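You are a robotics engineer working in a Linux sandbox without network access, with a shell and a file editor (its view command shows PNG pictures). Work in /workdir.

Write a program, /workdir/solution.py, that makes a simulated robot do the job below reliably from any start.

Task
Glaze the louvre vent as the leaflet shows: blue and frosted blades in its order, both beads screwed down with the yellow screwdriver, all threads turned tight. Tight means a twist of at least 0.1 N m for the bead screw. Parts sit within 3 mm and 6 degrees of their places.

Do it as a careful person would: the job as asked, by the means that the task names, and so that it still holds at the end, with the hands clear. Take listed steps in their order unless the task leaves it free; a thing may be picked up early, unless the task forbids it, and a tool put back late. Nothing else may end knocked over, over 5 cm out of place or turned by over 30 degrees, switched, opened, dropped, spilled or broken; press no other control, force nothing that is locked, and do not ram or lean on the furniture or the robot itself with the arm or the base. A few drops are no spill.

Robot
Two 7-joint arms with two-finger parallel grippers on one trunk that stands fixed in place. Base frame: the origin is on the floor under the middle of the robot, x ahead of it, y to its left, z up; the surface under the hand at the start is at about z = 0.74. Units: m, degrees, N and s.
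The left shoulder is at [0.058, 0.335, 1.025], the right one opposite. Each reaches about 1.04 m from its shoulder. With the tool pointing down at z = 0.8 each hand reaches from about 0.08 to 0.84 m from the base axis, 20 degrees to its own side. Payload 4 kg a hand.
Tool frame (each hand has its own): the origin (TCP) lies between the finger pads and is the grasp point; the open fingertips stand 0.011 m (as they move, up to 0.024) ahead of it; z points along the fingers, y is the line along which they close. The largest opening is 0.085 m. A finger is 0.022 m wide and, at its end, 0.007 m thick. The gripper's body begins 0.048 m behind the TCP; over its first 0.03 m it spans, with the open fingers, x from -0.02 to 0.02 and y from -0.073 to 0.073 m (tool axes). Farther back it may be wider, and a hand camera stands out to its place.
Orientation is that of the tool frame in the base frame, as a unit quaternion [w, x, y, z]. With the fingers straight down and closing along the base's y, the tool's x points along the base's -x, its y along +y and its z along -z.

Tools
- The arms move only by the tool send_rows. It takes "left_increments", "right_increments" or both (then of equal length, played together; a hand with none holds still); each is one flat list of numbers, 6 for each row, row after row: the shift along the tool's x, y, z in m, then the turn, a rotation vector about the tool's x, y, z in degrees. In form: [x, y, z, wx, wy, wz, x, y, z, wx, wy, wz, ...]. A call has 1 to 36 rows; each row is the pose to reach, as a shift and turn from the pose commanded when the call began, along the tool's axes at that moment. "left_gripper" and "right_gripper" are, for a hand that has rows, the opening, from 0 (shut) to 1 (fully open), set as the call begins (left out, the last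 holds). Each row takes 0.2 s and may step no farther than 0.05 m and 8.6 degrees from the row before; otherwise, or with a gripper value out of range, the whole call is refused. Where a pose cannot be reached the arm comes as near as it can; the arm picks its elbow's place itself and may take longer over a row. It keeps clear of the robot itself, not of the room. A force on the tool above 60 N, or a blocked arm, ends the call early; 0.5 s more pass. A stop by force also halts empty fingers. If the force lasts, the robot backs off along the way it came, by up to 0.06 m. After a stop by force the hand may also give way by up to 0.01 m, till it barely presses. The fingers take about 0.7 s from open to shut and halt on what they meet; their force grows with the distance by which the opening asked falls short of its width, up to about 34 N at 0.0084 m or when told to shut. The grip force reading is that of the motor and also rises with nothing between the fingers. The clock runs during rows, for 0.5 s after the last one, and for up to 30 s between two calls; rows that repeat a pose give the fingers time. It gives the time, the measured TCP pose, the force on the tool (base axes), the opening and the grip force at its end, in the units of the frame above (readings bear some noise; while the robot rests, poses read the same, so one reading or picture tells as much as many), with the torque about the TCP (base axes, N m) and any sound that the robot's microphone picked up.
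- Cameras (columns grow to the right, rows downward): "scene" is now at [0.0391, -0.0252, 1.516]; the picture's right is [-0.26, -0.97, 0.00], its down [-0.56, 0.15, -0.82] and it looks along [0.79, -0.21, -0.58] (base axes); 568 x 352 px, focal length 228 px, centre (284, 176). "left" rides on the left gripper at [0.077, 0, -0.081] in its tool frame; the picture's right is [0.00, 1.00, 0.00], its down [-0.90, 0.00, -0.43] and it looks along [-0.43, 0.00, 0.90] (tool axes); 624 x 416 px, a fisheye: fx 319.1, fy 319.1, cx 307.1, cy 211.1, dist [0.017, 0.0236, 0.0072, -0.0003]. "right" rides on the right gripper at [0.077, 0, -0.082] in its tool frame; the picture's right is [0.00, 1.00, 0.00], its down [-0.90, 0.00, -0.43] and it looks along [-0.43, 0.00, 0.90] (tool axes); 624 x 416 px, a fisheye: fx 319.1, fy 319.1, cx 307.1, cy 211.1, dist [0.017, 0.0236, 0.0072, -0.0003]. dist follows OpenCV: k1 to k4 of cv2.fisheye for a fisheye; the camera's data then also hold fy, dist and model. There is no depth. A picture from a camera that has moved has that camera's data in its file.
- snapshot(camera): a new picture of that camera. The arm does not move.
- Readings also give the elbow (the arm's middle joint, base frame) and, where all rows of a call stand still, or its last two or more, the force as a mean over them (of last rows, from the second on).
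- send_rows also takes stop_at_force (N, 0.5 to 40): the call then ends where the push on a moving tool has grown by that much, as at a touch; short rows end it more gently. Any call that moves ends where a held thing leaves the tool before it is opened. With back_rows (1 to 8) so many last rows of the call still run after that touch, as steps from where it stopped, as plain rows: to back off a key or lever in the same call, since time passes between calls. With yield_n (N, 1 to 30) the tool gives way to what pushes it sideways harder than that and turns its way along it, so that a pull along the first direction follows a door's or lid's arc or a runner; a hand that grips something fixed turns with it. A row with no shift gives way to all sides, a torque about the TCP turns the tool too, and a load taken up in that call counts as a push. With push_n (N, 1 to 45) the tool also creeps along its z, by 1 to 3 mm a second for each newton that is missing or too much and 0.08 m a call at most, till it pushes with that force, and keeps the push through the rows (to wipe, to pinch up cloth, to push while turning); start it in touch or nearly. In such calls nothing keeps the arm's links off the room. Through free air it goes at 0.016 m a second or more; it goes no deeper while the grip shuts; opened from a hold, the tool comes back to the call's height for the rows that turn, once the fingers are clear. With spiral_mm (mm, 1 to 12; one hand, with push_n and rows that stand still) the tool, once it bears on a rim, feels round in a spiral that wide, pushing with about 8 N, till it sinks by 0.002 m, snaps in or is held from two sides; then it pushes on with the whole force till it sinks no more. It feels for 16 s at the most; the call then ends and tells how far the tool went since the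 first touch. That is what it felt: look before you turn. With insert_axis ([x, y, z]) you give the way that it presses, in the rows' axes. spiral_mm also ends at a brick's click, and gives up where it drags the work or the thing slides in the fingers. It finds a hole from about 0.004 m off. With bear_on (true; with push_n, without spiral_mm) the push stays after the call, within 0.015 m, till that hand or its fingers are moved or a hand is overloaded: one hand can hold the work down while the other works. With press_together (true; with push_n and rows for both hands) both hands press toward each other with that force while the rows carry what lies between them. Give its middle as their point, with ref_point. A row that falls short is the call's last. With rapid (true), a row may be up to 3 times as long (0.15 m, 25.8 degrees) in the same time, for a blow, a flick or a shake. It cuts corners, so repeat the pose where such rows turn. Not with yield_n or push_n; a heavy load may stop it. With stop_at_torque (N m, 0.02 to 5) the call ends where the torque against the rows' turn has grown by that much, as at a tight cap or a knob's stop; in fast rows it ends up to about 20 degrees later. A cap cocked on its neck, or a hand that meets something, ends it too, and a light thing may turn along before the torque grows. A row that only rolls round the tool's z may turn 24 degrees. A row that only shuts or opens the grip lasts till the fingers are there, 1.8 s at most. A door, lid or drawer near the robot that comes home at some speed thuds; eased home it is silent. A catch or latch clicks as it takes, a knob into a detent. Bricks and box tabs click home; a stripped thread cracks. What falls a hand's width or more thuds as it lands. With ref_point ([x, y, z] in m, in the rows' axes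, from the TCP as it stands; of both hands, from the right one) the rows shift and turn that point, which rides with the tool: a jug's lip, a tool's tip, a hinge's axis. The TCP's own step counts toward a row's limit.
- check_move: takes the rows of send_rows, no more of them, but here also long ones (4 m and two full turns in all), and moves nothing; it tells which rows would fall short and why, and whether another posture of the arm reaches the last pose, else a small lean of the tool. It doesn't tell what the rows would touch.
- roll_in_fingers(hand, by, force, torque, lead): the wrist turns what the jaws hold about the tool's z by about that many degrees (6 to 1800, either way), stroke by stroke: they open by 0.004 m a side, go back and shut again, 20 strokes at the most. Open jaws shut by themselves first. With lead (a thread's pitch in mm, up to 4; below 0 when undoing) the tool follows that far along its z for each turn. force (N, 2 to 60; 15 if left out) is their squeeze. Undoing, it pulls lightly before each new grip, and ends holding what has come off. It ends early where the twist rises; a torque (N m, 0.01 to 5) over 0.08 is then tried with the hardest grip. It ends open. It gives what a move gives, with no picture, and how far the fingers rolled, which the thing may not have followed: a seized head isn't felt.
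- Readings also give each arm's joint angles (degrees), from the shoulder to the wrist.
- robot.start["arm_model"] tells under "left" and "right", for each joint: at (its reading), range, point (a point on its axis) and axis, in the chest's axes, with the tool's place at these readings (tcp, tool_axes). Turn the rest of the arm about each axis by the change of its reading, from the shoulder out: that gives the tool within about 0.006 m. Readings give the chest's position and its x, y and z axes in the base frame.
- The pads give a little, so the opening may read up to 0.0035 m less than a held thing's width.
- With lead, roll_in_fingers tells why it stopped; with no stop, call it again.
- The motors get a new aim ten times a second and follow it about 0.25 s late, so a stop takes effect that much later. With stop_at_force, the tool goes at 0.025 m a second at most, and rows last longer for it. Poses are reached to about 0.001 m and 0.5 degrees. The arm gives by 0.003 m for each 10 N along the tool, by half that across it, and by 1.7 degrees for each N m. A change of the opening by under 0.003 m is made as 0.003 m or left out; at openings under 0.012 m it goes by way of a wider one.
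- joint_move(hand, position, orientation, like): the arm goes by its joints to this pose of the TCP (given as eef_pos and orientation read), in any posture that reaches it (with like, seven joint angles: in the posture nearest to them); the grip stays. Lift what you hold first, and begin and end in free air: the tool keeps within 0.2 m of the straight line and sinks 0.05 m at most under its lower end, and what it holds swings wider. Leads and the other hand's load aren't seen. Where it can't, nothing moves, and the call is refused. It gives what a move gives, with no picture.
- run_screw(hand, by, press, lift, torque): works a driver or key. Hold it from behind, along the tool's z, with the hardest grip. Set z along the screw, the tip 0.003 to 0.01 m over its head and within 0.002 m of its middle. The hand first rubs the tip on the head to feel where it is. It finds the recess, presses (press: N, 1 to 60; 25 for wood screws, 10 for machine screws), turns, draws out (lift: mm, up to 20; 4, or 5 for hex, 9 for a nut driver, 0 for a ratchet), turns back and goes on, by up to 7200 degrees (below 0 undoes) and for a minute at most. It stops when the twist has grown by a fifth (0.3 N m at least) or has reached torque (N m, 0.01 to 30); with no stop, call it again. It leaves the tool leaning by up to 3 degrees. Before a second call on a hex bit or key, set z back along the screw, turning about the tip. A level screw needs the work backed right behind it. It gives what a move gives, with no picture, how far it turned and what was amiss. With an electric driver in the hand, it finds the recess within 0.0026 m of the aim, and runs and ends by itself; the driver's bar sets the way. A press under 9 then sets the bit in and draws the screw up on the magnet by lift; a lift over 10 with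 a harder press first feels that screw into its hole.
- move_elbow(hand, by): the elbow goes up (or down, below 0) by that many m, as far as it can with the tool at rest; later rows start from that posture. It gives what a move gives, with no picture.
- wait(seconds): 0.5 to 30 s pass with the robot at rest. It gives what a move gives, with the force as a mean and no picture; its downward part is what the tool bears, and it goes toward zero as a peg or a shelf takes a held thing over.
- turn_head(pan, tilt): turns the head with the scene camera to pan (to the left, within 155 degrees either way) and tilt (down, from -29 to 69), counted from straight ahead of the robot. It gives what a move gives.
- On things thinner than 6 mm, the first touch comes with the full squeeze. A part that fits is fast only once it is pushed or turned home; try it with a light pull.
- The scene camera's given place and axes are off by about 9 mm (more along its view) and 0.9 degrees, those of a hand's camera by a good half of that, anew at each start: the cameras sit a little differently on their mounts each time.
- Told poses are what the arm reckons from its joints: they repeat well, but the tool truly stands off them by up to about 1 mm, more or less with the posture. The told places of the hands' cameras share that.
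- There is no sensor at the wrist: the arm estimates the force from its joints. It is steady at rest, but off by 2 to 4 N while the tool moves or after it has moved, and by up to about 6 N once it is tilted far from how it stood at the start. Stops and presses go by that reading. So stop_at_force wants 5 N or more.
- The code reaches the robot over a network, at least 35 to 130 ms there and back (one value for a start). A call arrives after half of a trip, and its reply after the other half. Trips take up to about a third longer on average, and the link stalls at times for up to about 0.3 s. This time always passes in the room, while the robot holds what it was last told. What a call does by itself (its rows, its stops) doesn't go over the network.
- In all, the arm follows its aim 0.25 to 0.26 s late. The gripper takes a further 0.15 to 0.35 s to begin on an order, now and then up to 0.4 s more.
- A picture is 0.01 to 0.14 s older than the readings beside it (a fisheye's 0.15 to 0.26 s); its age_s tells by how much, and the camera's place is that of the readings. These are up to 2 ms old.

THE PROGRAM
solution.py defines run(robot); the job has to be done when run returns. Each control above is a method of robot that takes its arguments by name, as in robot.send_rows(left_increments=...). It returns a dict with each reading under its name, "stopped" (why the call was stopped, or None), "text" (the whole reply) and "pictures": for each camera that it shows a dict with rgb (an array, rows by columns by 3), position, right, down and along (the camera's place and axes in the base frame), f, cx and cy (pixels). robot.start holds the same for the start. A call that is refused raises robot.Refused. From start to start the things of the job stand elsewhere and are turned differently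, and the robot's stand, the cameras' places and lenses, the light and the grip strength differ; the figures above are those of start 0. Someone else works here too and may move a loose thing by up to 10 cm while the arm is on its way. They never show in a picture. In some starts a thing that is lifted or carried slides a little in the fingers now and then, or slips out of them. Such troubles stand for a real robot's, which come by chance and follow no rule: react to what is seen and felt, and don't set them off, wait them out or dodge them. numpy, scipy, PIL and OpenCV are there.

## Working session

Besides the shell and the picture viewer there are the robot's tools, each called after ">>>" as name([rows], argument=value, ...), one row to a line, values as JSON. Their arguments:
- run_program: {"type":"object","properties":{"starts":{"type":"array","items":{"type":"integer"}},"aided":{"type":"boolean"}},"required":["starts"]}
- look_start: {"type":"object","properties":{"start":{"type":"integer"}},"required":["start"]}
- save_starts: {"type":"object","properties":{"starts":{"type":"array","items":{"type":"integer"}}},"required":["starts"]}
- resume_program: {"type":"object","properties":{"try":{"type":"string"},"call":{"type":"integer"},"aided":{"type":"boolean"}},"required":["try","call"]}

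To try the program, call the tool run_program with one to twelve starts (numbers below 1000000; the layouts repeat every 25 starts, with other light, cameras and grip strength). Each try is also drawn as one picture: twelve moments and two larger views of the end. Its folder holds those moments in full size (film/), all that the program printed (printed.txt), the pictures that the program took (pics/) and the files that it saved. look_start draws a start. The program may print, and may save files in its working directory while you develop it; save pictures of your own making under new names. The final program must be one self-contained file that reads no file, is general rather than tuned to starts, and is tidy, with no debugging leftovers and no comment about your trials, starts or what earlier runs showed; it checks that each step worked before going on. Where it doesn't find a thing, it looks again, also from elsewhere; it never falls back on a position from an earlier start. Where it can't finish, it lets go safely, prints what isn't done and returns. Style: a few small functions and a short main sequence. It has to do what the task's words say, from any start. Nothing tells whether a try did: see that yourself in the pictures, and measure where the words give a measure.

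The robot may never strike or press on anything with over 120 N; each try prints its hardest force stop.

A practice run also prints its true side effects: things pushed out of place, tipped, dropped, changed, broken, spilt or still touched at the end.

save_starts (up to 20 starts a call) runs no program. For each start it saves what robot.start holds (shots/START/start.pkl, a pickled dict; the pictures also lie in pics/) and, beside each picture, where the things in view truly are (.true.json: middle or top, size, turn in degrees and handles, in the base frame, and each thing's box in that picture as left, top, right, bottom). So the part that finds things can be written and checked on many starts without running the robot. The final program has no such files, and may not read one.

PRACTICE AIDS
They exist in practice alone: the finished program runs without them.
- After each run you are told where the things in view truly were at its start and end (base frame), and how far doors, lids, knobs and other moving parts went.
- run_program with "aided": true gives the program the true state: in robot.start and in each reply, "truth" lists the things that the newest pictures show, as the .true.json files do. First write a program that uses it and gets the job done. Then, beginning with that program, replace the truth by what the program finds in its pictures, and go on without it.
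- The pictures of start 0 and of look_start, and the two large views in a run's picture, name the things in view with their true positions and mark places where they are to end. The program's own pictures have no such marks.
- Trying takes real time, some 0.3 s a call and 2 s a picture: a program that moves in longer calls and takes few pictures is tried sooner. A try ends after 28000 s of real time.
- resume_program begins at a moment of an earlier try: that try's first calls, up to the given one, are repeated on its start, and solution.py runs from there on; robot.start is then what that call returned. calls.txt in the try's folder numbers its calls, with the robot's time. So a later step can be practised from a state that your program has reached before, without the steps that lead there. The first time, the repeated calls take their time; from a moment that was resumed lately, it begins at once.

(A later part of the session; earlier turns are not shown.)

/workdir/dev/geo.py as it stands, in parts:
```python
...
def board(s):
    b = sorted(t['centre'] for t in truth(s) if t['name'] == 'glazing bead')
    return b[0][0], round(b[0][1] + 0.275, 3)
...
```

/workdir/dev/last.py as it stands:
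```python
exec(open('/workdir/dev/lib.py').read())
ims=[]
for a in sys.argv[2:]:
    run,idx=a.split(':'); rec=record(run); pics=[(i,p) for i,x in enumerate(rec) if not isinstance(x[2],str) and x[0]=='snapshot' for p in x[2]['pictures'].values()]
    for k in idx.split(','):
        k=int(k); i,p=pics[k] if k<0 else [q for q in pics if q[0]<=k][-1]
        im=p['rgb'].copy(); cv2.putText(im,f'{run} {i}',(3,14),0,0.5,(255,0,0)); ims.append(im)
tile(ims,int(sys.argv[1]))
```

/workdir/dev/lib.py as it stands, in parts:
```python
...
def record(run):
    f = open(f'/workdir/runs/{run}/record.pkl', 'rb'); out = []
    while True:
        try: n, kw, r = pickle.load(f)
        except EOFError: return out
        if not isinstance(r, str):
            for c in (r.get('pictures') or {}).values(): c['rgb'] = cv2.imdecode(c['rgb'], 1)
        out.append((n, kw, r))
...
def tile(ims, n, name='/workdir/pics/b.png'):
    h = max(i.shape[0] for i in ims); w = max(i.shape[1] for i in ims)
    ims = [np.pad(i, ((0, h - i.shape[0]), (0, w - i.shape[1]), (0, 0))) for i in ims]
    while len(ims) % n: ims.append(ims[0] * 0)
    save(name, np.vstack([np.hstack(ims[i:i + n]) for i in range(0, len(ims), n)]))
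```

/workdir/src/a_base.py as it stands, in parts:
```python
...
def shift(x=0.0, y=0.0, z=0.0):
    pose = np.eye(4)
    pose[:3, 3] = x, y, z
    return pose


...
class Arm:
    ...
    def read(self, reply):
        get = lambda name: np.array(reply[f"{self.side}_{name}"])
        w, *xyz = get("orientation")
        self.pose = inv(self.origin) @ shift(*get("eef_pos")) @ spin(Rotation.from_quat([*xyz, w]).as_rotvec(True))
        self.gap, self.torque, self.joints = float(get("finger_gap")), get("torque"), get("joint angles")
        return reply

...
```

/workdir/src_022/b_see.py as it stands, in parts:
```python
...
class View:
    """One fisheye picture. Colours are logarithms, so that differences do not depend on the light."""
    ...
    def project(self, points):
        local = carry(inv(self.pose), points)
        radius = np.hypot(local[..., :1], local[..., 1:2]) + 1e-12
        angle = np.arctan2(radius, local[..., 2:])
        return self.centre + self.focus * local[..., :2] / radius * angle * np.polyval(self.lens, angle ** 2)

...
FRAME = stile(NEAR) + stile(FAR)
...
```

>>> run_program(starts=[27,28,30,33,35,37,39,40,42,44,45,48])

```text
start 27: the program ran to its end; ended at 987 s after 621 calls; force stops 0; side effects: none; picture: runs/027_start27/film.png
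truly, at the start (base frame, m): blue blade middle [0.695, 0.246, 0.79], turned -90.0 degrees; frosted blade middle [0.695, 0.21, 0.79], turned -90.0 degrees; frosted blade middle [0.695, 0.318, 0.79], turned -90.0 degrees; blue blade middle [0.695, 0.282, 0.79], turned -90.0 degrees; frosted blade middle [0.695, 0.39, 0.79], turned -90.0 degrees; blue blade middle [0.695, 0.354, 0.79], turned -90.0 degrees; glazing bead middle [0.695, -0.215, 0.768], turned 0.0 degrees; glazing bead middle [0.695, -0.275, 0.768], turned 0.0 degrees; bead screw middle [0.682, -0.417, 0.764], turned -44.0 degrees; bead screw middle [0.612, -0.398, 0.764], turned -1.0 degrees
truly, at the end (base frame, m): blue blade middle [0.721, 0.099, 0.789], turned 90.0 degrees; frosted blade middle [0.721, 0.059, 0.789], turned 90.0 degrees; frosted blade middle [0.72, 0.019, 0.789], turned 90.0 degrees; blue blade middle [0.72, -0.021, 0.789], turned 90.0 degrees; frosted blade middle [0.72, -0.061, 0.789], turned 90.0 degrees; blue blade middle [0.719, -0.101, 0.789], turned 90.0 degrees; glazing bead middle [0.802, -0.001, 0.824], turned 90.0 degrees; glazing bead middle [0.638, 0.0, 0.824], turned 90.0 degrees; bead screw middle [0.802, -0.001, 0.824], turned -80.0 degrees; bead screw middle [0.638, 0.0, 0.824], turned -18.0 degrees; cross screwdriver middle [0.744, -0.356, 0.77], turned 0.0 degrees; louvre frame middle [0.72, -0.001, 0.79], turned -90.0 degrees; louvre job board middle [0.695, 0.0, 0.755], turned -90.0 degrees

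start 28: the program ran to its end; ended at 912 s after 590 calls; force stops 0; side effects: none; picture: runs/027_start28/film.png
truly, at the start (base frame, m): blue blade middle [0.745, 0.146, 0.79], turned -90.0 degrees; frosted blade middle [0.745, 0.11, 0.79], turned -90.0 degrees; frosted blade middle [0.745, 0.218, 0.79], turned -90.0 degrees; blue blade middle [0.745, 0.182, 0.79], turned -90.0 degrees; frosted blade middle [0.745, 0.29, 0.79], turned -90.0 degrees; blue blade middle [0.745, 0.254, 0.79], turned -90.0 degrees; glazing bead middle [0.745, -0.315, 0.768], turned 0.0 degrees; glazing bead middle [0.745, -0.375, 0.768], turned 0.0 degrees; bead screw middle [0.609, -0.245, 0.764], turned 4.0 degrees; bead screw middle [0.662, -0.484, 0.764], turned 60.0 degrees; louvre frame middle [0.77, -0.1, 0.79], turned -90.0 degrees; louvre job board middle [0.745, -0.1, 0.755], turned -90.0 degrees
truly, at the end (base frame, m): blue blade middle [0.77, -0.001, 0.789], turned 90.0 degrees; frosted blade middle [0.771, -0.041, 0.789], turned 90.0 degrees; frosted blade middle [0.77, -0.081, 0.789], turned 90.0 degrees; blue blade middle [0.77, -0.121, 0.789], turned 90.0 degrees; frosted blade middle [0.77, -0.161, 0.789], turned 90.0 degrees; blue blade middle [0.769, -0.201, 0.789], turned 90.0 degrees; glazing bead middle [0.852, -0.101, 0.824], turned 90.0 degrees; glazing bead middle [0.688, -0.1, 0.824], turned 90.0 degrees; bead screw middle [0.852, -0.101, 0.824], turned -28.0 degrees; bead screw middle [0.688, -0.1, 0.824], turned 35.0 degrees; cross screwdriver middle [0.795, -0.463, 0.77], turned 0.0 degrees; louvre frame middle [0.77, -0.101, 0.79], turned -90.0 degrees; louvre job board middle [0.745, -0.1, 0.755], turned -90.0 degrees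; louvre leaflet middle [1.076, -0.393, 0.873], turned -102.0 degrees

start 30: the program ran to its end; ended at 991 s after 616 calls; force stops 0; side effects: none; picture: runs/027_start30/film.png
truly, at the start (base frame, m): blue blade middle [0.695, 0.196, 0.79], turned -90.0 degrees; frosted blade middle [0.695, 0.16, 0.79], turned -90.0 degrees; frosted blade middle [0.695, 0.268, 0.79], turned -90.0 degrees; blue blade middle [0.695, 0.232, 0.79], turned -90.0 degrees; frosted blade middle [0.695, 0.34, 0.79], turned -90.0 degrees; blue blade middle [0.695, 0.304, 0.79], turned -90.0 degrees; glazing bead middle [0.695, -0.265, 0.768], turned 0.0 degrees; glazing bead middle [0.695, -0.325, 0.768], turned 0.0 degrees; bead screw middle [0.668, -0.479, 0.749], turned 22.0 degrees; bead screw middle [0.618, -0.395, 0.764], turned -30.0 degrees; louvre frame middle [0.72, -0.05, 0.79], turned -90.0 degrees; cross screwdriver middle [0.74, -0.41, 0.77], turned 0.0 degrees; louvre job board middle [0.695, -0.05, 0.755], turned -90.0 degrees
truly, at the end (base frame, m): blue blade middle [0.721, 0.049, 0.789], turned 90.0 degrees; frosted blade middle [0.72, 0.009, 0.789], turned 90.0 degrees; frosted blade middle [0.721, -0.031, 0.789], turned 90.0 degrees; blue blade middle [0.721, -0.071, 0.789], turned 90.0 degrees; frosted blade middle [0.72, -0.111, 0.789], turned 90.0 degrees; blue blade middle [0.721, -0.151, 0.789], turned 90.0 degrees; glazing bead middle [0.802, -0.051, 0.824], turned 90.0 degrees; glazing bead middle [0.638, -0.051, 0.824], turned 90.0 degrees; bead screw middle [0.802, -0.051, 0.824], turned 65.0 degrees; bead screw middle [0.638, -0.051, 0.824], turned -49.0 degrees; cross screwdriver middle [0.746, -0.412, 0.77],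 turned 0.0 degrees; louvre frame middle [0.72, -0.051, 0.79], turned -90.0 degrees; louvre job board middle [0.695, -0.05, 0.755], turned -90.0 degrees; louvre leaflet middle [1.057, -0.317, 0.873], turned -83.0 degrees

start 33: the program ran to its end; ended at 1149 s after 746 calls; force stops 0; side effects: none; picture: runs/027_start33/film.png
truly, at the start (base frame, m): blue blade middle [0.695, 0.296, 0.79], turned -90.0 degrees; frosted blade middle [0.695, 0.26, 0.79], turned -90.0 degrees; frosted blade middle [0.695, 0.368, 0.79], turned -90.0 degrees; blue blade middle [0.695, 0.332, 0.79], turned -90.0 degrees; frosted blade middle [0.695, 0.44, 0.79], turned -90.0 degrees; blue blade middle [0.695, 0.404, 0.79], turned -90.0 degrees; glazing bead middle [0.695, -0.165, 0.768], turned 0.0 degrees; glazing bead middle [0.695, -0.225, 0.768], turned 0.0 degrees; bead screw middle [0.56, -0.074, 0.764], turned -157.0 degrees; bead screw middle [0.584, -0.113, 0.764], turned 121.0 degrees; louvre frame middle [0.72, 0.05, 0.79], turned -90.0 degrees; louvre job board middle [0.695, 0.05, 0.755], turned -90.0 degrees
truly, at the end (base frame, m): blue blade middle [0.72, 0.149, 0.789], turned 90.0 degrees; frosted blade middle [0.72, 0.109, 0.789], turned 90.0 degrees; frosted blade middle [0.721, 0.069, 0.789], turned 90.0 degrees; blue blade middle [0.72, 0.029, 0.789], turned 90.0 degrees; frosted blade middle [0.72, -0.011, 0.789], turned 90.0 degrees; blue blade middle [0.719, -0.051, 0.789], turned 90.0 degrees; glazing bead middle [0.802, 0.049, 0.824], turned 90.0 degrees; glazing bead middle [0.638, 0.05, 0.824], turned 90.0 degrees; bead screw middle [0.638, 0.05, 0.824], turned -103.0 degrees; bead screw middle [0.802, 0.049,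 0.824], turned 72.0 degrees; cross screwdriver middle [0.744, -0.309, 0.77], turned -1.0 degrees; louvre frame middle [0.72, 0.05, 0.79], turned -90.0 degrees; louvre job board middle [0.695, 0.05, 0.755], turned -90.0 degrees; louvre leaflet middle [1.062, -0.245, 0.873], turned -84.0 degrees
reading the leaflet: the left camera's views of the frame disagree
blade 2: stopped in row 5 (left hand): the held thing left the tool; the comman
near screw: the screw is no longer where it was

start 35: the program ran to its end; ended at 1004 s after 622 calls; force stops 0; side effects: none; picture: runs/027_start35/film.png
truly, at the start (base frame, m): blue blade middle [0.745, 0.196, 0.79], turned -90.0 degrees; frosted blade middle [0.745, 0.16, 0.79], turned -90.0 degrees; frosted blade middle [0.745, 0.268, 0.79], turned -90.0 degrees; blue blade middle [0.745, 0.232, 0.79], turned -90.0 degrees; frosted blade middle [0.745, 0.34, 0.79], turned -90.0 degrees; blue blade middle [0.745, 0.304, 0.79], turned -90.0 degrees; glazing bead middle [0.745, -0.265, 0.768], turned 0.0 degrees; glazing bead middle [0.745, -0.325, 0.768], turned 0.0 degrees; bead screw middle [0.605, -0.225, 0.764], turned 67.0 degrees; bead screw middle [0.689, -0.373, 0.764], turned -116.0 degrees
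truly, at the end (base frame, m): blue blade middle [0.77, 0.049, 0.789], turned 90.0 degrees; frosted blade middle [0.771, 0.009, 0.789], turned 90.0 degrees; frosted blade middle [0.77, -0.031, 0.789], turned 90.0 degrees; blue blade middle [0.77, -0.071, 0.789], turned 90.0 degrees; frosted blade middle [0.771, -0.111, 0.789], turned 90.0 degrees; blue blade middle [0.77, -0.151, 0.789], turned 90.0 degrees; glazing bead middle [0.853, -0.051, 0.824], turned 90.0 degrees; glazing bead middle [0.688, -0.051, 0.824], turned 90.0 degrees; bead screw middle [0.688, -0.051, 0.824], turned 39.0 degrees; bead screw middle [0.852, -0.051, 0.824], turned -83.0 degrees; cross screwdriver middle [0.794, -0.407, 0.77], turned 1.0 degrees; louvre frame middle [0.77, -0.051, 0.79], turned -90.0 degrees; louvre job board middle [0.745, -0.05, 0.755], turned -90.0 degrees; louvre leaflet middle [1.084, -0.335, 0.873], turned -98.0 degrees

start 37: the program ran to its end; ended at 958 s after 577 calls; force stops 0; side effects: none; picture: runs/027_start37/film.png
truly, at the start (base frame, m): blue blade middle [0.695, 0.146, 0.79], turned -90.0 degrees; frosted blade middle [0.695, 0.11, 0.79], turned -90.0 degrees; frosted blade middle [0.695, 0.218, 0.79], turned -90.0 degrees; blue blade middle [0.695, 0.182, 0.79], turned -90.0 degrees; frosted blade middle [0.695, 0.29, 0.79], turned -90.0 degrees; blue blade middle [0.695, 0.254, 0.79], turned -90.0 degrees; glazing bead middle [0.695, -0.315, 0.768], turned 0.0 degrees; glazing bead middle [0.695, -0.375, 0.768], turned 0.0 degrees; bead screw middle [0.62, -0.414, 0.764], turned 138.0 degrees; bead screw middle [0.556, -0.26, 0.764], turned -118.0 degrees; louvre frame middle [0.72, -0.1, 0.79], turned -90.0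 degrees; louvre job board middle [0.695, -0.1, 0.755], turned -90.0 degrees; cross screwdriver middle [0.74, -0.46, 0.77], turned 0.0 degrees
truly, at the end (base frame, m): blue blade middle [0.721, 0.0, 0.789], turned 90.0 degrees; frosted blade middle [0.721, -0.04, 0.789], turned 90.0 degrees; frosted blade middle [0.72, -0.08, 0.789], turned 90.0 degrees; blue blade middle [0.721, -0.12, 0.789], turned 90.0 degrees; frosted blade middle [0.72, -0.16, 0.789], turned 90.0 degrees; blue blade middle [0.721, -0.2, 0.789], turned 90.0 degrees; glazing bead middle [0.803, -0.1, 0.824], turned 90.0 degrees; glazing bead middle [0.639, -0.1, 0.824], turned 90.0 degrees; bead screw middle [0.803, -0.1, 0.824], turned 122.0 degrees; bead screw middle [0.639, -0.1, 0.824], turned -144.0 degrees; cross screwdriver middle [0.744, -0.456, 0.77], turned 0.0 degrees; louvre frame middle [0.721, -0.1, 0.79], turned -90.0 degrees; louvre job board middle [0.695, -0.1, 0.755], turned -90.0 degrees; louvre leaflet middle [1.042, -0.391, 0.873], turned -82.0 degrees

start 39: the program ran to its end; ended at 926 s after 597 calls; force stops 0; side effects: none; picture: runs/027_start39/film.png
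truly, at the start (base frame, m): blue blade middle [0.745, 0.196, 0.79], turned -90.0 degrees; frosted blade middle [0.745, 0.16, 0.79], turned -90.0 degrees; frosted blade middle [0.745, 0.268, 0.79], turned -90.0 degrees; blue blade middle [0.745, 0.232, 0.79], turned -90.0 degrees; frosted blade middle [0.745, 0.34, 0.79], turned -90.0 degrees; blue blade middle [0.745, 0.304, 0.79], turned -90.0 degrees; glazing bead middle [0.745, -0.265, 0.768], turned 0.0 degrees; glazing bead middle [0.745, -0.325, 0.768], turned 0.0 degrees; bead screw middle [0.698, -0.365, 0.764], turned -7.0 degrees; bead screw middle [0.608, -0.162, 0.764], turned 134.0 degrees
truly, at the end (base frame, m): blue blade middle [0.771, 0.049, 0.789], turned 90.0 degrees; frosted blade middle [0.771, 0.009, 0.789], turned 90.0 degrees; frosted blade middle [0.771, -0.031, 0.789], turned 90.0 degrees; blue blade middle [0.771, -0.071, 0.789], turned 90.0 degrees; frosted blade middle [0.771, -0.111, 0.789], turned 90.0 degrees; blue blade middle [0.771, -0.151, 0.789], turned 90.0 degrees; glazing bead middle [0.853, -0.051, 0.824], turned 90.0 degrees; glazing bead middle [0.689, -0.05, 0.824], turned 90.0 degrees; bead screw middle [0.853, -0.05, 0.824], turned -53.0 degrees; bead screw middle [0.689, -0.05, 0.824], turned 128.0 degrees; cross screwdriver middle [0.796, -0.412, 0.77], turned 0.0 degrees; louvre frame middle [0.771, -0.05, 0.79], turned -90.0 degrees; louvre job board middle [0.745, -0.05, 0.755], turned -90.0 degrees; louvre leaflet middle [1.072, -0.267, 0.873], turned -101.0 degrees

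start 40: the program ran to its end; ended at 974 s after 630 calls; force stops 0; side effects: none; picture: runs/027_start40/film.png
truly, at the start (base frame, m): blue blade middle [0.745, 0.146, 0.79], turned -90.0 degrees; frosted blade middle [0.745, 0.11, 0.79], turned -90.0 degrees; frosted blade middle [0.745, 0.218, 0.79], turned -90.0 degrees; blue blade middle [0.745, 0.182, 0.79], turned -90.0 degrees; frosted blade middle [0.745, 0.29, 0.79], turned -90.0 degrees; blue blade middle [0.745, 0.254, 0.79], turned -90.0 degrees; glazing bead middle [0.745, -0.315, 0.768], turned 0.0 degrees; glazing bead middle [0.745, -0.375, 0.768], turned 0.0 degrees; bead screw middle [0.571, -0.299, 0.749], turned 63.0 degrees; bead screw middle [0.662, -0.455, 0.764], turned 140.0 degrees; louvre frame middle [0.77, -0.1, 0.79], turned -90.0 degrees; louvre job board middle [0.745, -0.1, 0.755], turned -90.0 degrees
truly, at the end (base frame, m): blue blade middle [0.77, 0.0, 0.789], turned 90.0 degrees; frosted blade middle [0.771, -0.04, 0.789], turned 90.0 degrees; frosted blade middle [0.771, -0.08, 0.789], turned 90.0 degrees; blue blade middle [0.771, -0.12, 0.789], turned 90.0 degrees; frosted blade middle [0.771, -0.16, 0.789], turned 90.0 degrees; blue blade middle [0.771, -0.2, 0.789], turned 90.0 degrees; glazing bead middle [0.853, -0.1, 0.824], turned 90.0 degrees; glazing bead middle [0.688, -0.1, 0.824], turned 90.0 degrees; bead screw middle [0.853, -0.1, 0.824], turned 32.0 degrees; bead screw middle [0.689, -0.1, 0.824], turned 95.0 degrees; cross screwdriver middle [0.795, -0.457, 0.77], turned 0.0 degrees; louvre frame middle [0.771, -0.1, 0.79], turned -90.0 degrees; louvre job board middle [0.745, -0.1, 0.755], turned -90.0 degrees; louvre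 leaflet middle [1.098, -0.403, 0.873], turned -85.0 degrees

start 42: the program ran to its end; ended at 1169 s after 734 calls; force stops 0; side effects: none; picture: runs/027_start42/film.png
truly, at the start (base frame, m): blue blade middle [0.695, 0.296, 0.79], turned -90.0 degrees; frosted blade middle [0.695, 0.26, 0.79], turned -90.0 degrees; frosted blade middle [0.695, 0.368, 0.79], turned -90.0 degrees; blue blade middle [0.695, 0.332, 0.79], turned -90.0 degrees; frosted blade middle [0.695, 0.44, 0.79], turned -90.0 degrees; blue blade middle [0.695, 0.404, 0.79], turned -90.0 degrees; glazing bead middle [0.695, -0.165, 0.768], turned 0.0 degrees; glazing bead middle [0.695, -0.225, 0.768], turned 0.0 degrees; bead screw middle [0.551, -0.05, 0.764], turned 61.0 degrees; bead screw middle [0.539, -0.291, 0.764], turned -176.0 degrees; louvre frame middle [0.72, 0.05, 0.79], turned -90.0 degrees; louvre job board middle [0.695, 0.05, 0.755], turned -90.0 degrees; cross screwdriver middle [0.74, -0.31, 0.77], turned 0.0 degrees
truly, at the end (base frame, m): blue blade middle [0.721, 0.149, 0.789], turned 90.0 degrees; frosted blade middle [0.721, 0.109, 0.789], turned 90.0 degrees; frosted blade middle [0.721, 0.069, 0.789], turned 90.0 degrees; blue blade middle [0.721, 0.029, 0.789], turned 90.0 degrees; frosted blade middle [0.721, -0.011, 0.789], turned 90.0 degrees; blue blade middle [0.72, -0.051, 0.789], turned 90.0 degrees; glazing bead middle [0.803, 0.048, 0.824], turned 90.0 degrees; glazing bead middle [0.639, 0.05, 0.824], turned 90.0 degrees; bead screw middle [0.639, 0.049, 0.824], turned 20.0 degrees; bead screw middle [0.803, 0.049, 0.824], turned 161.0 degrees; cross screwdriver middle [0.747, -0.306, 0.77], turned 0.0 degrees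; louvre frame middle [0.721, 0.049, 0.79], turned -90.0 degrees; louvre job board middle [0.695, 0.049, 0.755], turned -90.0 degrees
blade 2: stopped in row 5 (left hand): the held thing left the tool; the comman
far bead: stopped in row 6 (right hand): the held thing left the tool; the comma
near bead: stopped in row 6 (right hand): the held thing left the tool; the comma
near screw: the right hand cannot reach its place

start 44: the program ran to its end; ended at 1043 s after 687 calls; force stops 0; side effects: none; picture: runs/027_start44/film.png
truly, at the start (base frame, m): blue blade middle [0.695, 0.196, 0.79], turned -90.0 degrees; frosted blade middle [0.695, 0.16, 0.79], turned -90.0 degrees; frosted blade middle [0.695, 0.268, 0.79], turned -90.0 degrees; blue blade middle [0.695, 0.232, 0.79], turned -90.0 degrees; frosted blade middle [0.695, 0.34, 0.79], turned -90.0 degrees; blue blade middle [0.695, 0.304, 0.79], turned -90.0 degrees; glazing bead middle [0.695, -0.265, 0.768], turned 0.0 degrees; glazing bead middle [0.695, -0.325, 0.768], turned 0.0 degrees; bead screw middle [0.584, -0.222, 0.764], turned 11.0 degrees; bead screw middle [0.52, -0.282, 0.749], turned -155.0 degrees; louvre frame middle [0.72, -0.05, 0.79], turned -90.0 degrees; louvre job board middle [0.695, -0.05, 0.755], turned -90.0 degrees; cross screwdriver middle [0.74, -0.41, 0.77], turned 0.0 degrees
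truly, at the end (base frame, m): blue blade middle [0.719, 0.05, 0.789], turned 90.0 degrees; frosted blade middle [0.719, 0.01, 0.789], turned 90.0 degrees; frosted blade middle [0.72, -0.03, 0.789], turned 90.0 degrees; blue blade middle [0.719, -0.07, 0.789], turned 90.0 degrees; frosted blade middle [0.719, -0.11, 0.789], turned 90.0 degrees; blue blade middle [0.72, -0.15, 0.789], turned 90.0 degrees; glazing bead middle [0.802, -0.05, 0.824], turned 90.0 degrees; glazing bead middle [0.638, -0.05, 0.824], turned 90.0 degrees; bead screw middle [0.638, -0.05, 0.824], turned -20.0 degrees; bead screw middle [0.802, -0.049, 0.824], turned -175.0 degrees; cross screwdriver middle [0.744, -0.404, 0.77], turned 1.0 degrees; louvre frame middle [0.72, -0.05, 0.79], turned -90.0 degrees; louvre job board middle [0.695, -0.05, 0.755], turned -90.0 degrees

start 45: the program ran to its end; ended at 269 s after 138 calls; force stops 0; side effects: none; picture: runs/027_start45/film.png
truly, at the start (base frame, m): blue blade middle [0.695, 0.146, 0.79], turned -90.0 degrees; frosted blade middle [0.695, 0.11, 0.79], turned -90.0 degrees; frosted blade middle [0.695, 0.218, 0.79], turned -90.0 degrees; blue blade middle [0.695, 0.182, 0.79], turned -90.0 degrees; frosted blade middle [0.695, 0.29, 0.79], turned -90.0 degrees; blue blade middle [0.695, 0.254, 0.79], turned -90.0 degrees; glazing bead middle [0.695, -0.315, 0.768], turned 0.0 degrees; glazing bead middle [0.695, -0.375, 0.768], turned 0.0 degrees; bead screw middle [0.545, -0.195, 0.764], turned -60.0 degrees; bead screw middle [0.577, -0.21, 0.764], turned 109.0 degrees; louvre frame middle [0.72, -0.1, 0.79], turned -90.0 degrees; louvre job board middle [0.695, -0.1, 0.755], turned -90.0 degrees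; cross screwdriver middle [0.74, -0.46, 0.77], turned 0.0 degrees
truly, at the end (base frame, m): blue blade middle [0.679, -0.624, 0.742], turned -57.0 degrees; frosted blade middle [0.695, 0.11, 0.79], turned -90.0 degrees; frosted blade middle [0.695, 0.218, 0.79], turned -90.0 degrees; blue blade middle [0.695, 0.182, 0.79], turned -90.0 degrees; frosted blade middle [0.695, 0.29, 0.79], turned -90.0 degrees; blue blade middle [0.695, 0.254, 0.79], turned -90.0 degrees; glazing bead middle [0.695, -0.315, 0.768], turned 0.0 degrees; glazing bead middle [0.695, -0.375, 0.768], turned 0.0 degrees; bead screw middle [0.545, -0.195, 0.764], turned -60.0 degrees; bead screw middle [0.577, -0.21, 0.764], turned 109.0 degrees; cross screwdriver middle [0.74, -0.46, 0.77], turned 0.0 degrees; louvre frame middle [0.72, -0.1, 0.79], turned -90.0 degrees; louvre job board middle [0.695, -0.1, 0.755], turned -90.0 degrees; louvre leaflet middle [1.01, -0.327, 0.873], turned -85.0 degrees
blade 1: the blade does not go into its slots
blade 1: the blade and the frame cannot be made out
blade 1: the blade and the frame cannot be made out
blade 1: the blade and the frame cannot be made out
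blade 1: the blade and the frame cannot be made out
blade 1: the blade does not go into its slots
Not done: blade 1, blade 2, blade 3, blade 4, blade 5, blade 6, far bead, near bead, far screw, near screw, tightening the far screw, tightening the near screw, putting the screwdriver back

start 48: the program ran to its end; ended at 1180 s after 754 calls; force stops 0; side effects: none; picture: runs/027_start48/film.png
truly, at the start (base frame, m): blue blade middle [0.695, 0.246, 0.79], turned -90.0 degrees; frosted blade middle [0.695, 0.21, 0.79], turned -90.0 degrees; frosted blade middle [0.695, 0.318, 0.79], turned -90.0 degrees; blue blade middle [0.695, 0.282, 0.79], turned -90.0 degrees; frosted blade middle [0.695, 0.39, 0.79], turned -90.0 degrees; blue blade middle [0.695, 0.354, 0.79], turned -90.0 degrees; glazing bead middle [0.695, -0.215, 0.768], turned 0.0 degrees; glazing bead middle [0.695, -0.275, 0.768], turned 0.0 degrees; bead screw middle [0.562, -0.08, 0.764], turned -112.0 degrees; bead screw middle [0.546, -0.348, 0.764], turned -12.0 degrees; louvre frame middle [0.72, 0.0, 0.79], turned -90.0 degrees; louvre job board middle [0.695, 0.0, 0.755], turned -90.0 degrees
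truly, at the end (base frame, m): blue blade middle [0.72, 0.099, 0.789], turned 90.0 degrees; frosted blade middle [0.719, 0.059, 0.789], turned 90.0 degrees; frosted blade middle [0.719, 0.019, 0.789], turned 90.0 degrees; blue blade middle [0.719, -0.021, 0.789], turned 90.0 degrees; frosted blade middle [0.719, -0.061, 0.789], turned 90.0 degrees; blue blade middle [0.719, -0.101, 0.789], turned 90.0 degrees; glazing bead middle [0.801, 0.0, 0.824], turned 90.0 degrees; glazing bead middle [0.638, 0.0, 0.824], turned 90.0 degrees; bead screw middle [0.638, 0.0, 0.824], turned -46.0 degrees; bead screw middle [0.802, -0.001, 0.824], turned -48.0 degrees; cross screwdriver middle [0.745, -0.36, 0.77], turned 1.0 degrees; louvre frame middle [0.72, 0.0, 0.79], turned -90.0 degrees; louvre job board middle [0.695, 0.0, 0.755], turned -90.0 degrees; louvre leaflet middle [1.028, -0.23, 0.873], turned -77.0 degrees
near screw: the screw does not go into its hole
```

```bash
cd /workdir; head -32 runs/027_start45/notes.txt | cut -c1-200; grep -h "calibrate" runs/027_*/notes.txt | cut -c1-170; python dev/last.py 3 027_start45:38,42,46,60,70,80
```

```text
[0|0] wall 04:45:28
[20|4] frame 0.3731 [-0.029  -0.0877  0.    ] -0.0947
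[38|16] calibrate right 19 1.0335 [ 0.137  -7.7437 -0.1255 -1.0138  0.2242 -0.2003  5.3686 -9.5687  0.7658] [ 0.6963 -0.0973  0.819 ] 0.6711
[49|18] leaflet [True, False, False, True, False, True]
[68|30] calibrate left 22 1.3852 [  6.2281  -4.0991  -5.7724  -0.1728   0.5205   0.0972  -0.3443 -15.5338  -0.3612] [ 0.6906 -0.1032  0.819 ] -0.4559
[82|34] rack -0.09 True -0.03 0.0908
[82|34] rack -0.054 True -0.0237 -0.0026
[83|36] edge 0.6419 [0.0021 0.2487 0.006 ] 0.0 [ 45.1  45.2  45.3  83.3 -36.8  46.    7.9]
[104|49] EXTRA [('left hand out of reach, approached as far as the arm can', 'row 1')]
[104|50] blade 0.9766 0.1586 [-0.0073 -0.0008  0.0044] -0.8552 [ 0.0052  0.0017 -0.0056] 0.3 [3.926  4.5313 4.8479]
[108|52] STOP stopped in row 7 (right hand): the force on the tool changed by as much as was asked; the commanded pose now l
[108|52] short 0.0599 [-0.23  0.02  0.09] [-13.6  58.6 -43.9  81.2   1.   22.2 -11.4]
[109|54] blade 0.9853 0.1679 [ 0.0014 -0.003   0.0043] 7.8157 [ 0.0043  0.0024 -0.0052] -0.087 [3.861  4.4669 4.7858]
[114|56] STOP stopped in row 7 (right hand): the force on the tool changed by as much as was asked; the commanded pose now l
[114|56] short 0.0594 [-0.09  0.05  0.06] [-13.1  56.3 -42.3  91.   -0.1   6.2 -12.2]
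[115|58] blade 0.9482 0.1759 [-0.0015 -0.0024  0.0043] 10.2934 [ 0.0043  0.0023 -0.0045] 0.126 [3.8346 4.4428 4.762 ]
[119|60] STOP stopped in row 6 (right hand): the force on the tool changed by as much as was asked; the commanded pose now l
[119|60] short 0.0647 [-0.18  0.05  0.1 ] [ -9.8  53.5 -38.4 101.8  -2.5 -14.2 -13.6]
[120|62] blade 0.9449 0.1512 [-0.0013 -0.0019  0.0043] 5.8157 [ 0.0047  0.0022 -0.0052] 0.1225 [3.8933 4.5005 4.8174]
[124|64] STOP stopped in row 6 (right hand): the force on the tool changed by as much as was asked; the commanded pose now l
[124|64] short 0.0635 [-0.18  0.11  0.04] [ -7.1  54.1 -36.6 105.7  -4.1 -25.4 -13.7]
[125|66] blade 0.9375 0.1506 [-0.0014 -0.0015  0.0043] 6.3461 [ 0.005   0.0021 -0.0056] 0.158 [3.8985 4.5052 4.8199]
[129|68] STOP stopped in row 6 (right hand): the force on the tool changed by as much as was asked; the commanded pose now l
[129|68] short 0.0668 [-0.02  0.12  0.12] [ -3.2  54.4 -34.3 110.2  -7.1 -38.  -13.7]
[131|69] TROUBLE blade 1 the blade does not go into its slots
[150|76] EXTRA [('left hand out of reach, approached as far as the arm can', 'row 1')]
[150|77] blade 0.192 0.2258 [-0.0082 -0.0066  0.0017] 14.642 [ 0.0038  0.0016 -0.0034] 0.1935 [3.8265 4.4353 4.7513]
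[150|77] TROUBLE blade 1 the blade and the frame cannot be made out
[167|84] EXTRA [('left hand out of reach, approached as far as the arm can', 'row 1')]
[167|85] blade 0.1999 0.225 [-0.0073 -0.0035  0.0088] 14.988 [ 0.0039  0.0025 -0.0028] 0.371 [3.9159 4.5184 4.8358]
[167|85] TROUBLE blade 1 the blade and the frame cannot be made out
[185|92] EXTRA [('left hand out of reach, approached as far as the arm can', 'row 1')]
[38|16] calibrate right 29 0.4088 [  5.6085   3.0737  -2.0535  -0.0483   0.3654  -0.058   -3.6988 -10.3073   0.357 ] [0.7204 0.0002 0.819 ] -0.2046
[67|30] calibrate left 29 0.3439 [  3.3289   2.5597  -1.7257   0.2754   0.3863  -0.0158  -4.2915 -10.6535   0.3967] [ 0.7198 -0.0001  0.819 ] -0.1648
[37|16] calibrate right 29 0.3787 [-2.7969  0.8699 -0.2364 -0.1121  0.0544  0.1014 -0.2838  1.8372 -0.0455] [ 0.77   -0.0998  0.819 ] 0.0729
[64|30] calibrate left 29 0.3926 [-0.1536 -2.0409 -3.8836  0.2083  0.1108 -0.2636 -1.3512  0.7568 -0.4093] [ 0.7689 -0.1009  0.819 ] -0.291
[36|16] calibrate right 29 0.6137 [-2.7753 -1.8737  6.8417 -0.1069  0.0648 -0.0094  1.784   3.5474 -0.2191] [ 0.722  -0.0491  0.819 ] 0.1501
[64|30] calibrate left 29 0.4916 [ 0.189  -3.9442 -9.7596 -0.1402 -0.0722  0.0834 -0.0638  3.1208 -0.6655] [ 0.7202 -0.0495  0.819 ] -0.2963
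[37|16] calibrate right 22 1.4116 [ 0.3454 -0.4797 -6.4321  0.882  -1.0707  0.5022  9.0094 20.7529 -0.3542] [0.7152 0.0456 0.819 ] -0.5135
[101|46] calibrate right 29 0.3392 [ -1.2883   0.6568 -13.8532   0.8645  -0.5642   0.065   -1.8717   2.9611   0.3052] [0.7195 0.0483 0.819 ] -0.209
[129|60] calibrate left 29 0.3512 [-4.993   5.4663  1.1324  0.3495 -0.4071  0.1075 -0.6747  4.2755  0.1268] [0.7207 0.0496 0.819 ] -0.3874
[38|16] calibrate right 29 0.3229 [ 5.1182  0.273  -7.1682  0.2694  0.0401 -0.2821  2.6944 -6.429   0.5964] [ 0.7699 -0.0505  0.819 ] -0.0986
[65|30] calibrate left 29 0.5612 [ 3.2921  6.6457 -2.0543  0.1425  0.6285  0.7454  0.2865 -5.1787  0.8609] [ 0.7675 -0.0492  0.819 ] 0.1658
[38|16] calibrate right 29 0.3666 [-1.337  -3.2705 -7.8386  0.0614  0.2563 -0.5593  4.2661 -2.6398  0.3931] [ 0.7197 -0.0998  0.819 ] 0.2217
[68|30] calibrate left 29 0.4263 [-3.7107 -2.6118  8.8825 -0.5018 -0.2967  0.2978  5.2021 -3.0864  0.1987] [ 0.7206 -0.1002  0.819 ] 0.0274
[38|16] calibrate right 29 0.3576 [-1.2965 -1.9821  2.5607 -0.0553  0.0924  0.0463  1.9359  2.2116 -0.3449] [ 0.7707 -0.0502  0.819 ] -0.0579
[67|30] calibrate left 29 0.3552 [ 0.0946  0.1157  2.8246 -0.011  -0.3492  0.6456  2.9818  2.6065 -0.3254] [ 0.7718 -0.0498  0.819 ] -0.0383
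[38|16] calibrate right 29 0.3509 [-2.1881 -1.4298  7.7163 -0.1626  0.1431  0.0391 -1.5353  2.9618 -0.0902] [ 0.77   -0.1003  0.819 ] -0.0902
[67|30] calibrate left 29 0.4215 [ 1.615  -0.5855  1.5585 -0.1394  0.3713  0.1488 -2.087   3.5227 -0.2306] [ 0.7694 -0.0998  0.819 ] -0.2306
[39|16] calibrate right 29 0.3288 [-2.4733  4.417  -4.2759  0.0112  0.2367  0.1061 -2.7051  4.7434 -0.0667] [0.7199 0.0491 0.819 ] 0.028
[68|30] calibrate left 29 0.362 [ 1.626  -3.1637 -5.411   0.1396  0.1721  0.7298 -3.0155  4.756  -0.5043] [0.7196 0.0491 0.819 ] -0.4096
[38|16] calibrate right 29 0.3138 [ 0.8178  1.7746  0.6674  0.0598 -0.0362  0.0693 -0.8417 -0.2238 -0.1615] [ 0.7191 -0.0492  0.819 ] 0.1823
[67|30] calibrate left 29 0.6311 [-1.4293 -4.3116  6.4445  0.1827  0.7253  0.0098  0.9453  0.4623 -0.3167] [ 0.7209 -0.0485  0.819 ] 0.0271
[38|16] calibrate right 19 1.0335 [ 0.137  -7.7437 -0.1255 -1.0138  0.2242 -0.2003  5.3686 -9.5687  0.7658] [ 0.6963 -0.0973  0.819 ] 0.6711
[68|30] calibrate left 22 1.3852 [  6.2281  -4.0991  -5.7724  -0.1728   0.5205   0.0972  -0.3443 -15.5338  -0.3612] [ 0.6906 -0.1032  0.819 ] -0.4559
[36|16] calibrate right 29 0.8044 [-2.2304 -4.8341  7.7524  0.0886  0.1268 -1.4635  5.1409  3.5993  1.2229] [0.7214 0.0005 0.819 ] 1.4152
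[66|30] calibrate left 29 0.7671 [-4.7116  2.9895 -3.8259  0.0421  0.9684  0.1348  2.7274  3.1445 -0.3432] [0.719  0.0001 0.819 ] -0.1508
```

View /workdir/pics/b.png

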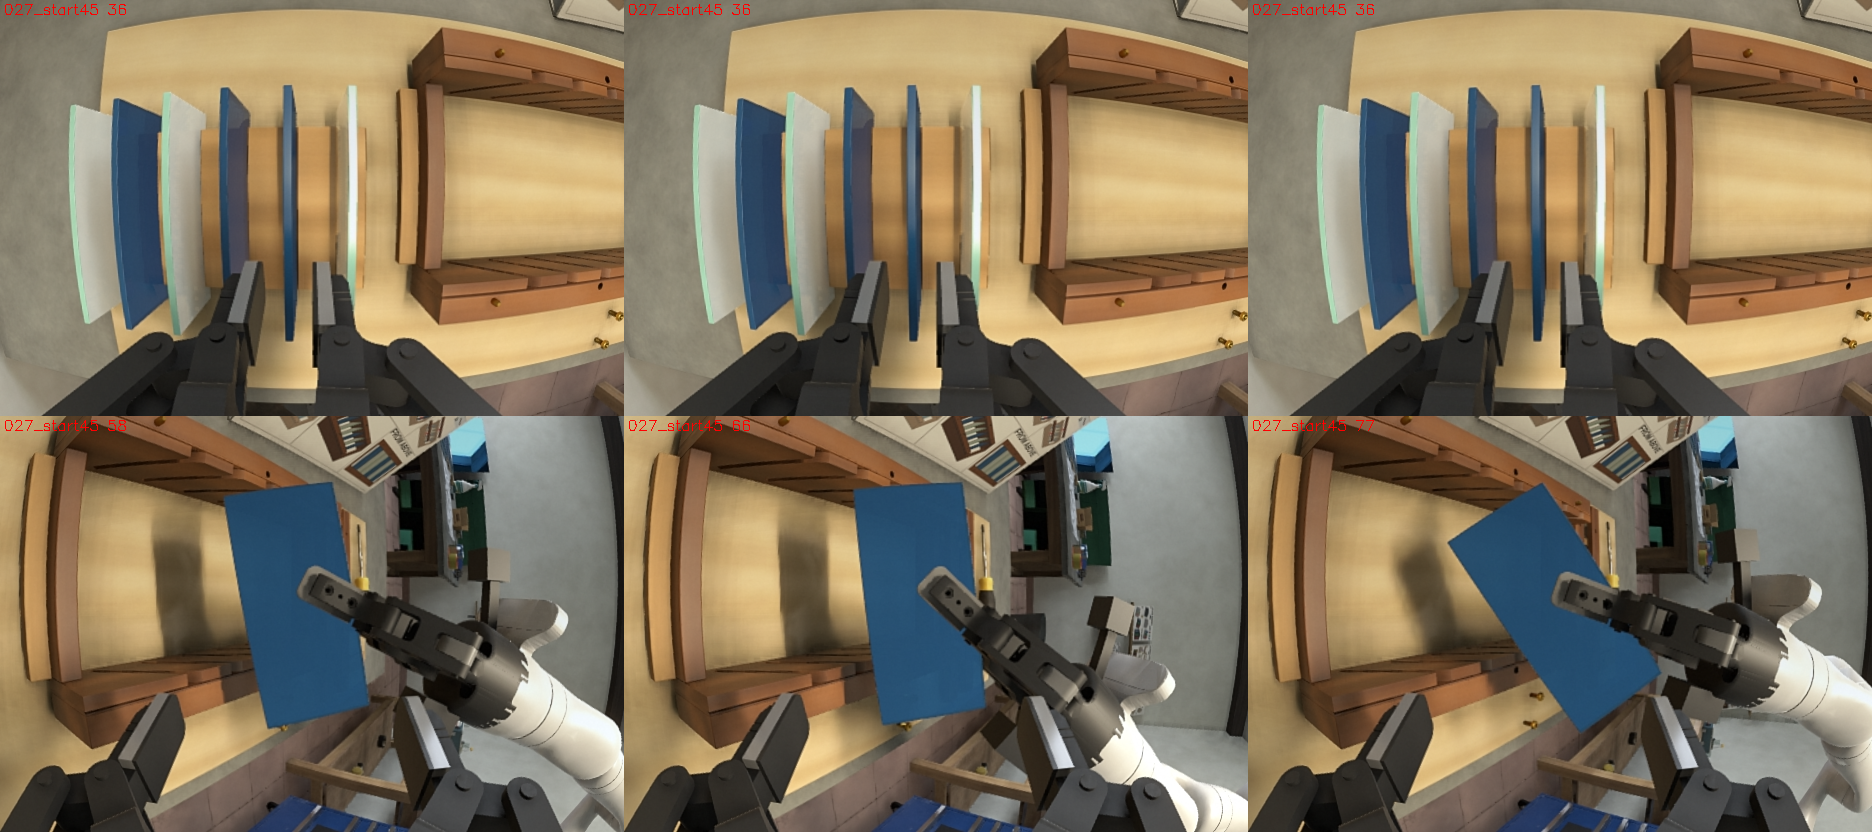

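```bash
cd /workdir; cat > dev/cal.py <<'E'
exec(open('/workdir/dev/lib.py').read())
# collects find_frame and calibration views of runs into a pickle (told poses in base frame)
out={}
for run_ in sys.argv[1:]:
    rec=[]; f=open(f'/workdir/runs/{run_}/record.pkl','rb')
    for i in range(31):
        try: n,kw,r=pickle.load(f)
        except EOFError: break
        if n=='snapshot':
            p=r['pictures'][kw['camera']]; rec.append((i,kw['camera'],p))
    out[run_]=rec
pickle.dump(out,open('/workdir/dev/cal.pkl','wb'))
E
python dev/cal.py $(ls runs | grep -E "^02[127]_"); grep -h " frame " runs/02[27]_*/notes.txt | grep -v "TROUBLE" | cut -c1-80; cat > dev/cal2.py <<'E'
exec(open('/workdir/dev/lib.py').read())
data=pickle.load(open('/workdir/dev/cal.pkl','rb')); ims=[]
for run_ in sys.argv[1:]:
    n=int(run_.split('start')[1])%25; bx,by=board(n)[:2]; F=shift(bx+0.025,by,0.819)
    for i,c,p in data[run_][:6:2]:
        p={**p,'rgb':cv2.imdecode(p['rgb'],1)}; v=View(p,F,np.eye(4)); im=p['rgb'].copy()
        for q in v.project(np.array(FRAME)[:,:3]): cv2.circle(im,tuple(np.int32(q)),0,(0,255,0))
        ims.append(im)
tile(ims,3)
E
python dev/cal2.py 027_start45 027_start33 027_start48
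```

```text
[21|4] frame 0.5168 [0.7124 0.0505 0.819 ] 0.0237
[20|4] frame 0.4941 [0.7665 0.0517 0.819 ] -0.0473
[21|4] frame 0.4727 [0.7235 0.0039 0.819 ] 0.2424
[19|4] frame 0.4875 [0.7713 0.0053 0.819 ] -0.7272
[19|4] frame 0.4928 [0.7198 0.051  0.819 ] 0.5237
[20|4] frame 0.4569 [ 0.7183 -0.1483  0.819 ] 0.0947
[20|4] frame 0.4395 [ 0.72   -0.0456  0.819 ] 0.2603
[21|4] frame 0.373 [ 0.7799 -0.0584  0.819 ] 0.0
[19|4] frame 0.5216 [0.0042 0.0105 0.    ] -0.5615
[20|4] frame 0.4613 [ 0.0503 -0.1016  0.    ] 0.1183
[20|4] frame 0.3969 [ 0.0003 -0.0526  0.    ] 0.3692
[21|4] frame 0.3483 [-0.0139  0.0248  0.    ] -0.1592
[84|34] frame 0.4976 [ 0.0062 -0.0001  0.    ] -0.0007
[20|4] frame 0.4265 [ 0.0473 -0.044   0.    ] -0.6951
[21|4] frame 0.3696 [-0.0046 -0.0971  0.    ] -0.1714
[21|4] frame 0.4504 [ 0.0488 -0.0524  0.    ] 0.287
[21|4] frame 0.3747 [ 0.0515 -0.1033  0.    ] 0.0
[22|4] frame 0.4907 [0.0027 0.0444 0.    ] 0.0947
[21|4] frame 0.4308 [-0.0001 -0.049   0.    ] 0.3438
[20|4] frame 0.3731 [-0.029  -0.0877  0.    ] -0.0947
[19|4] frame 0.4231 [-0.0037 -0.0031  0.    ] 0.1924
```

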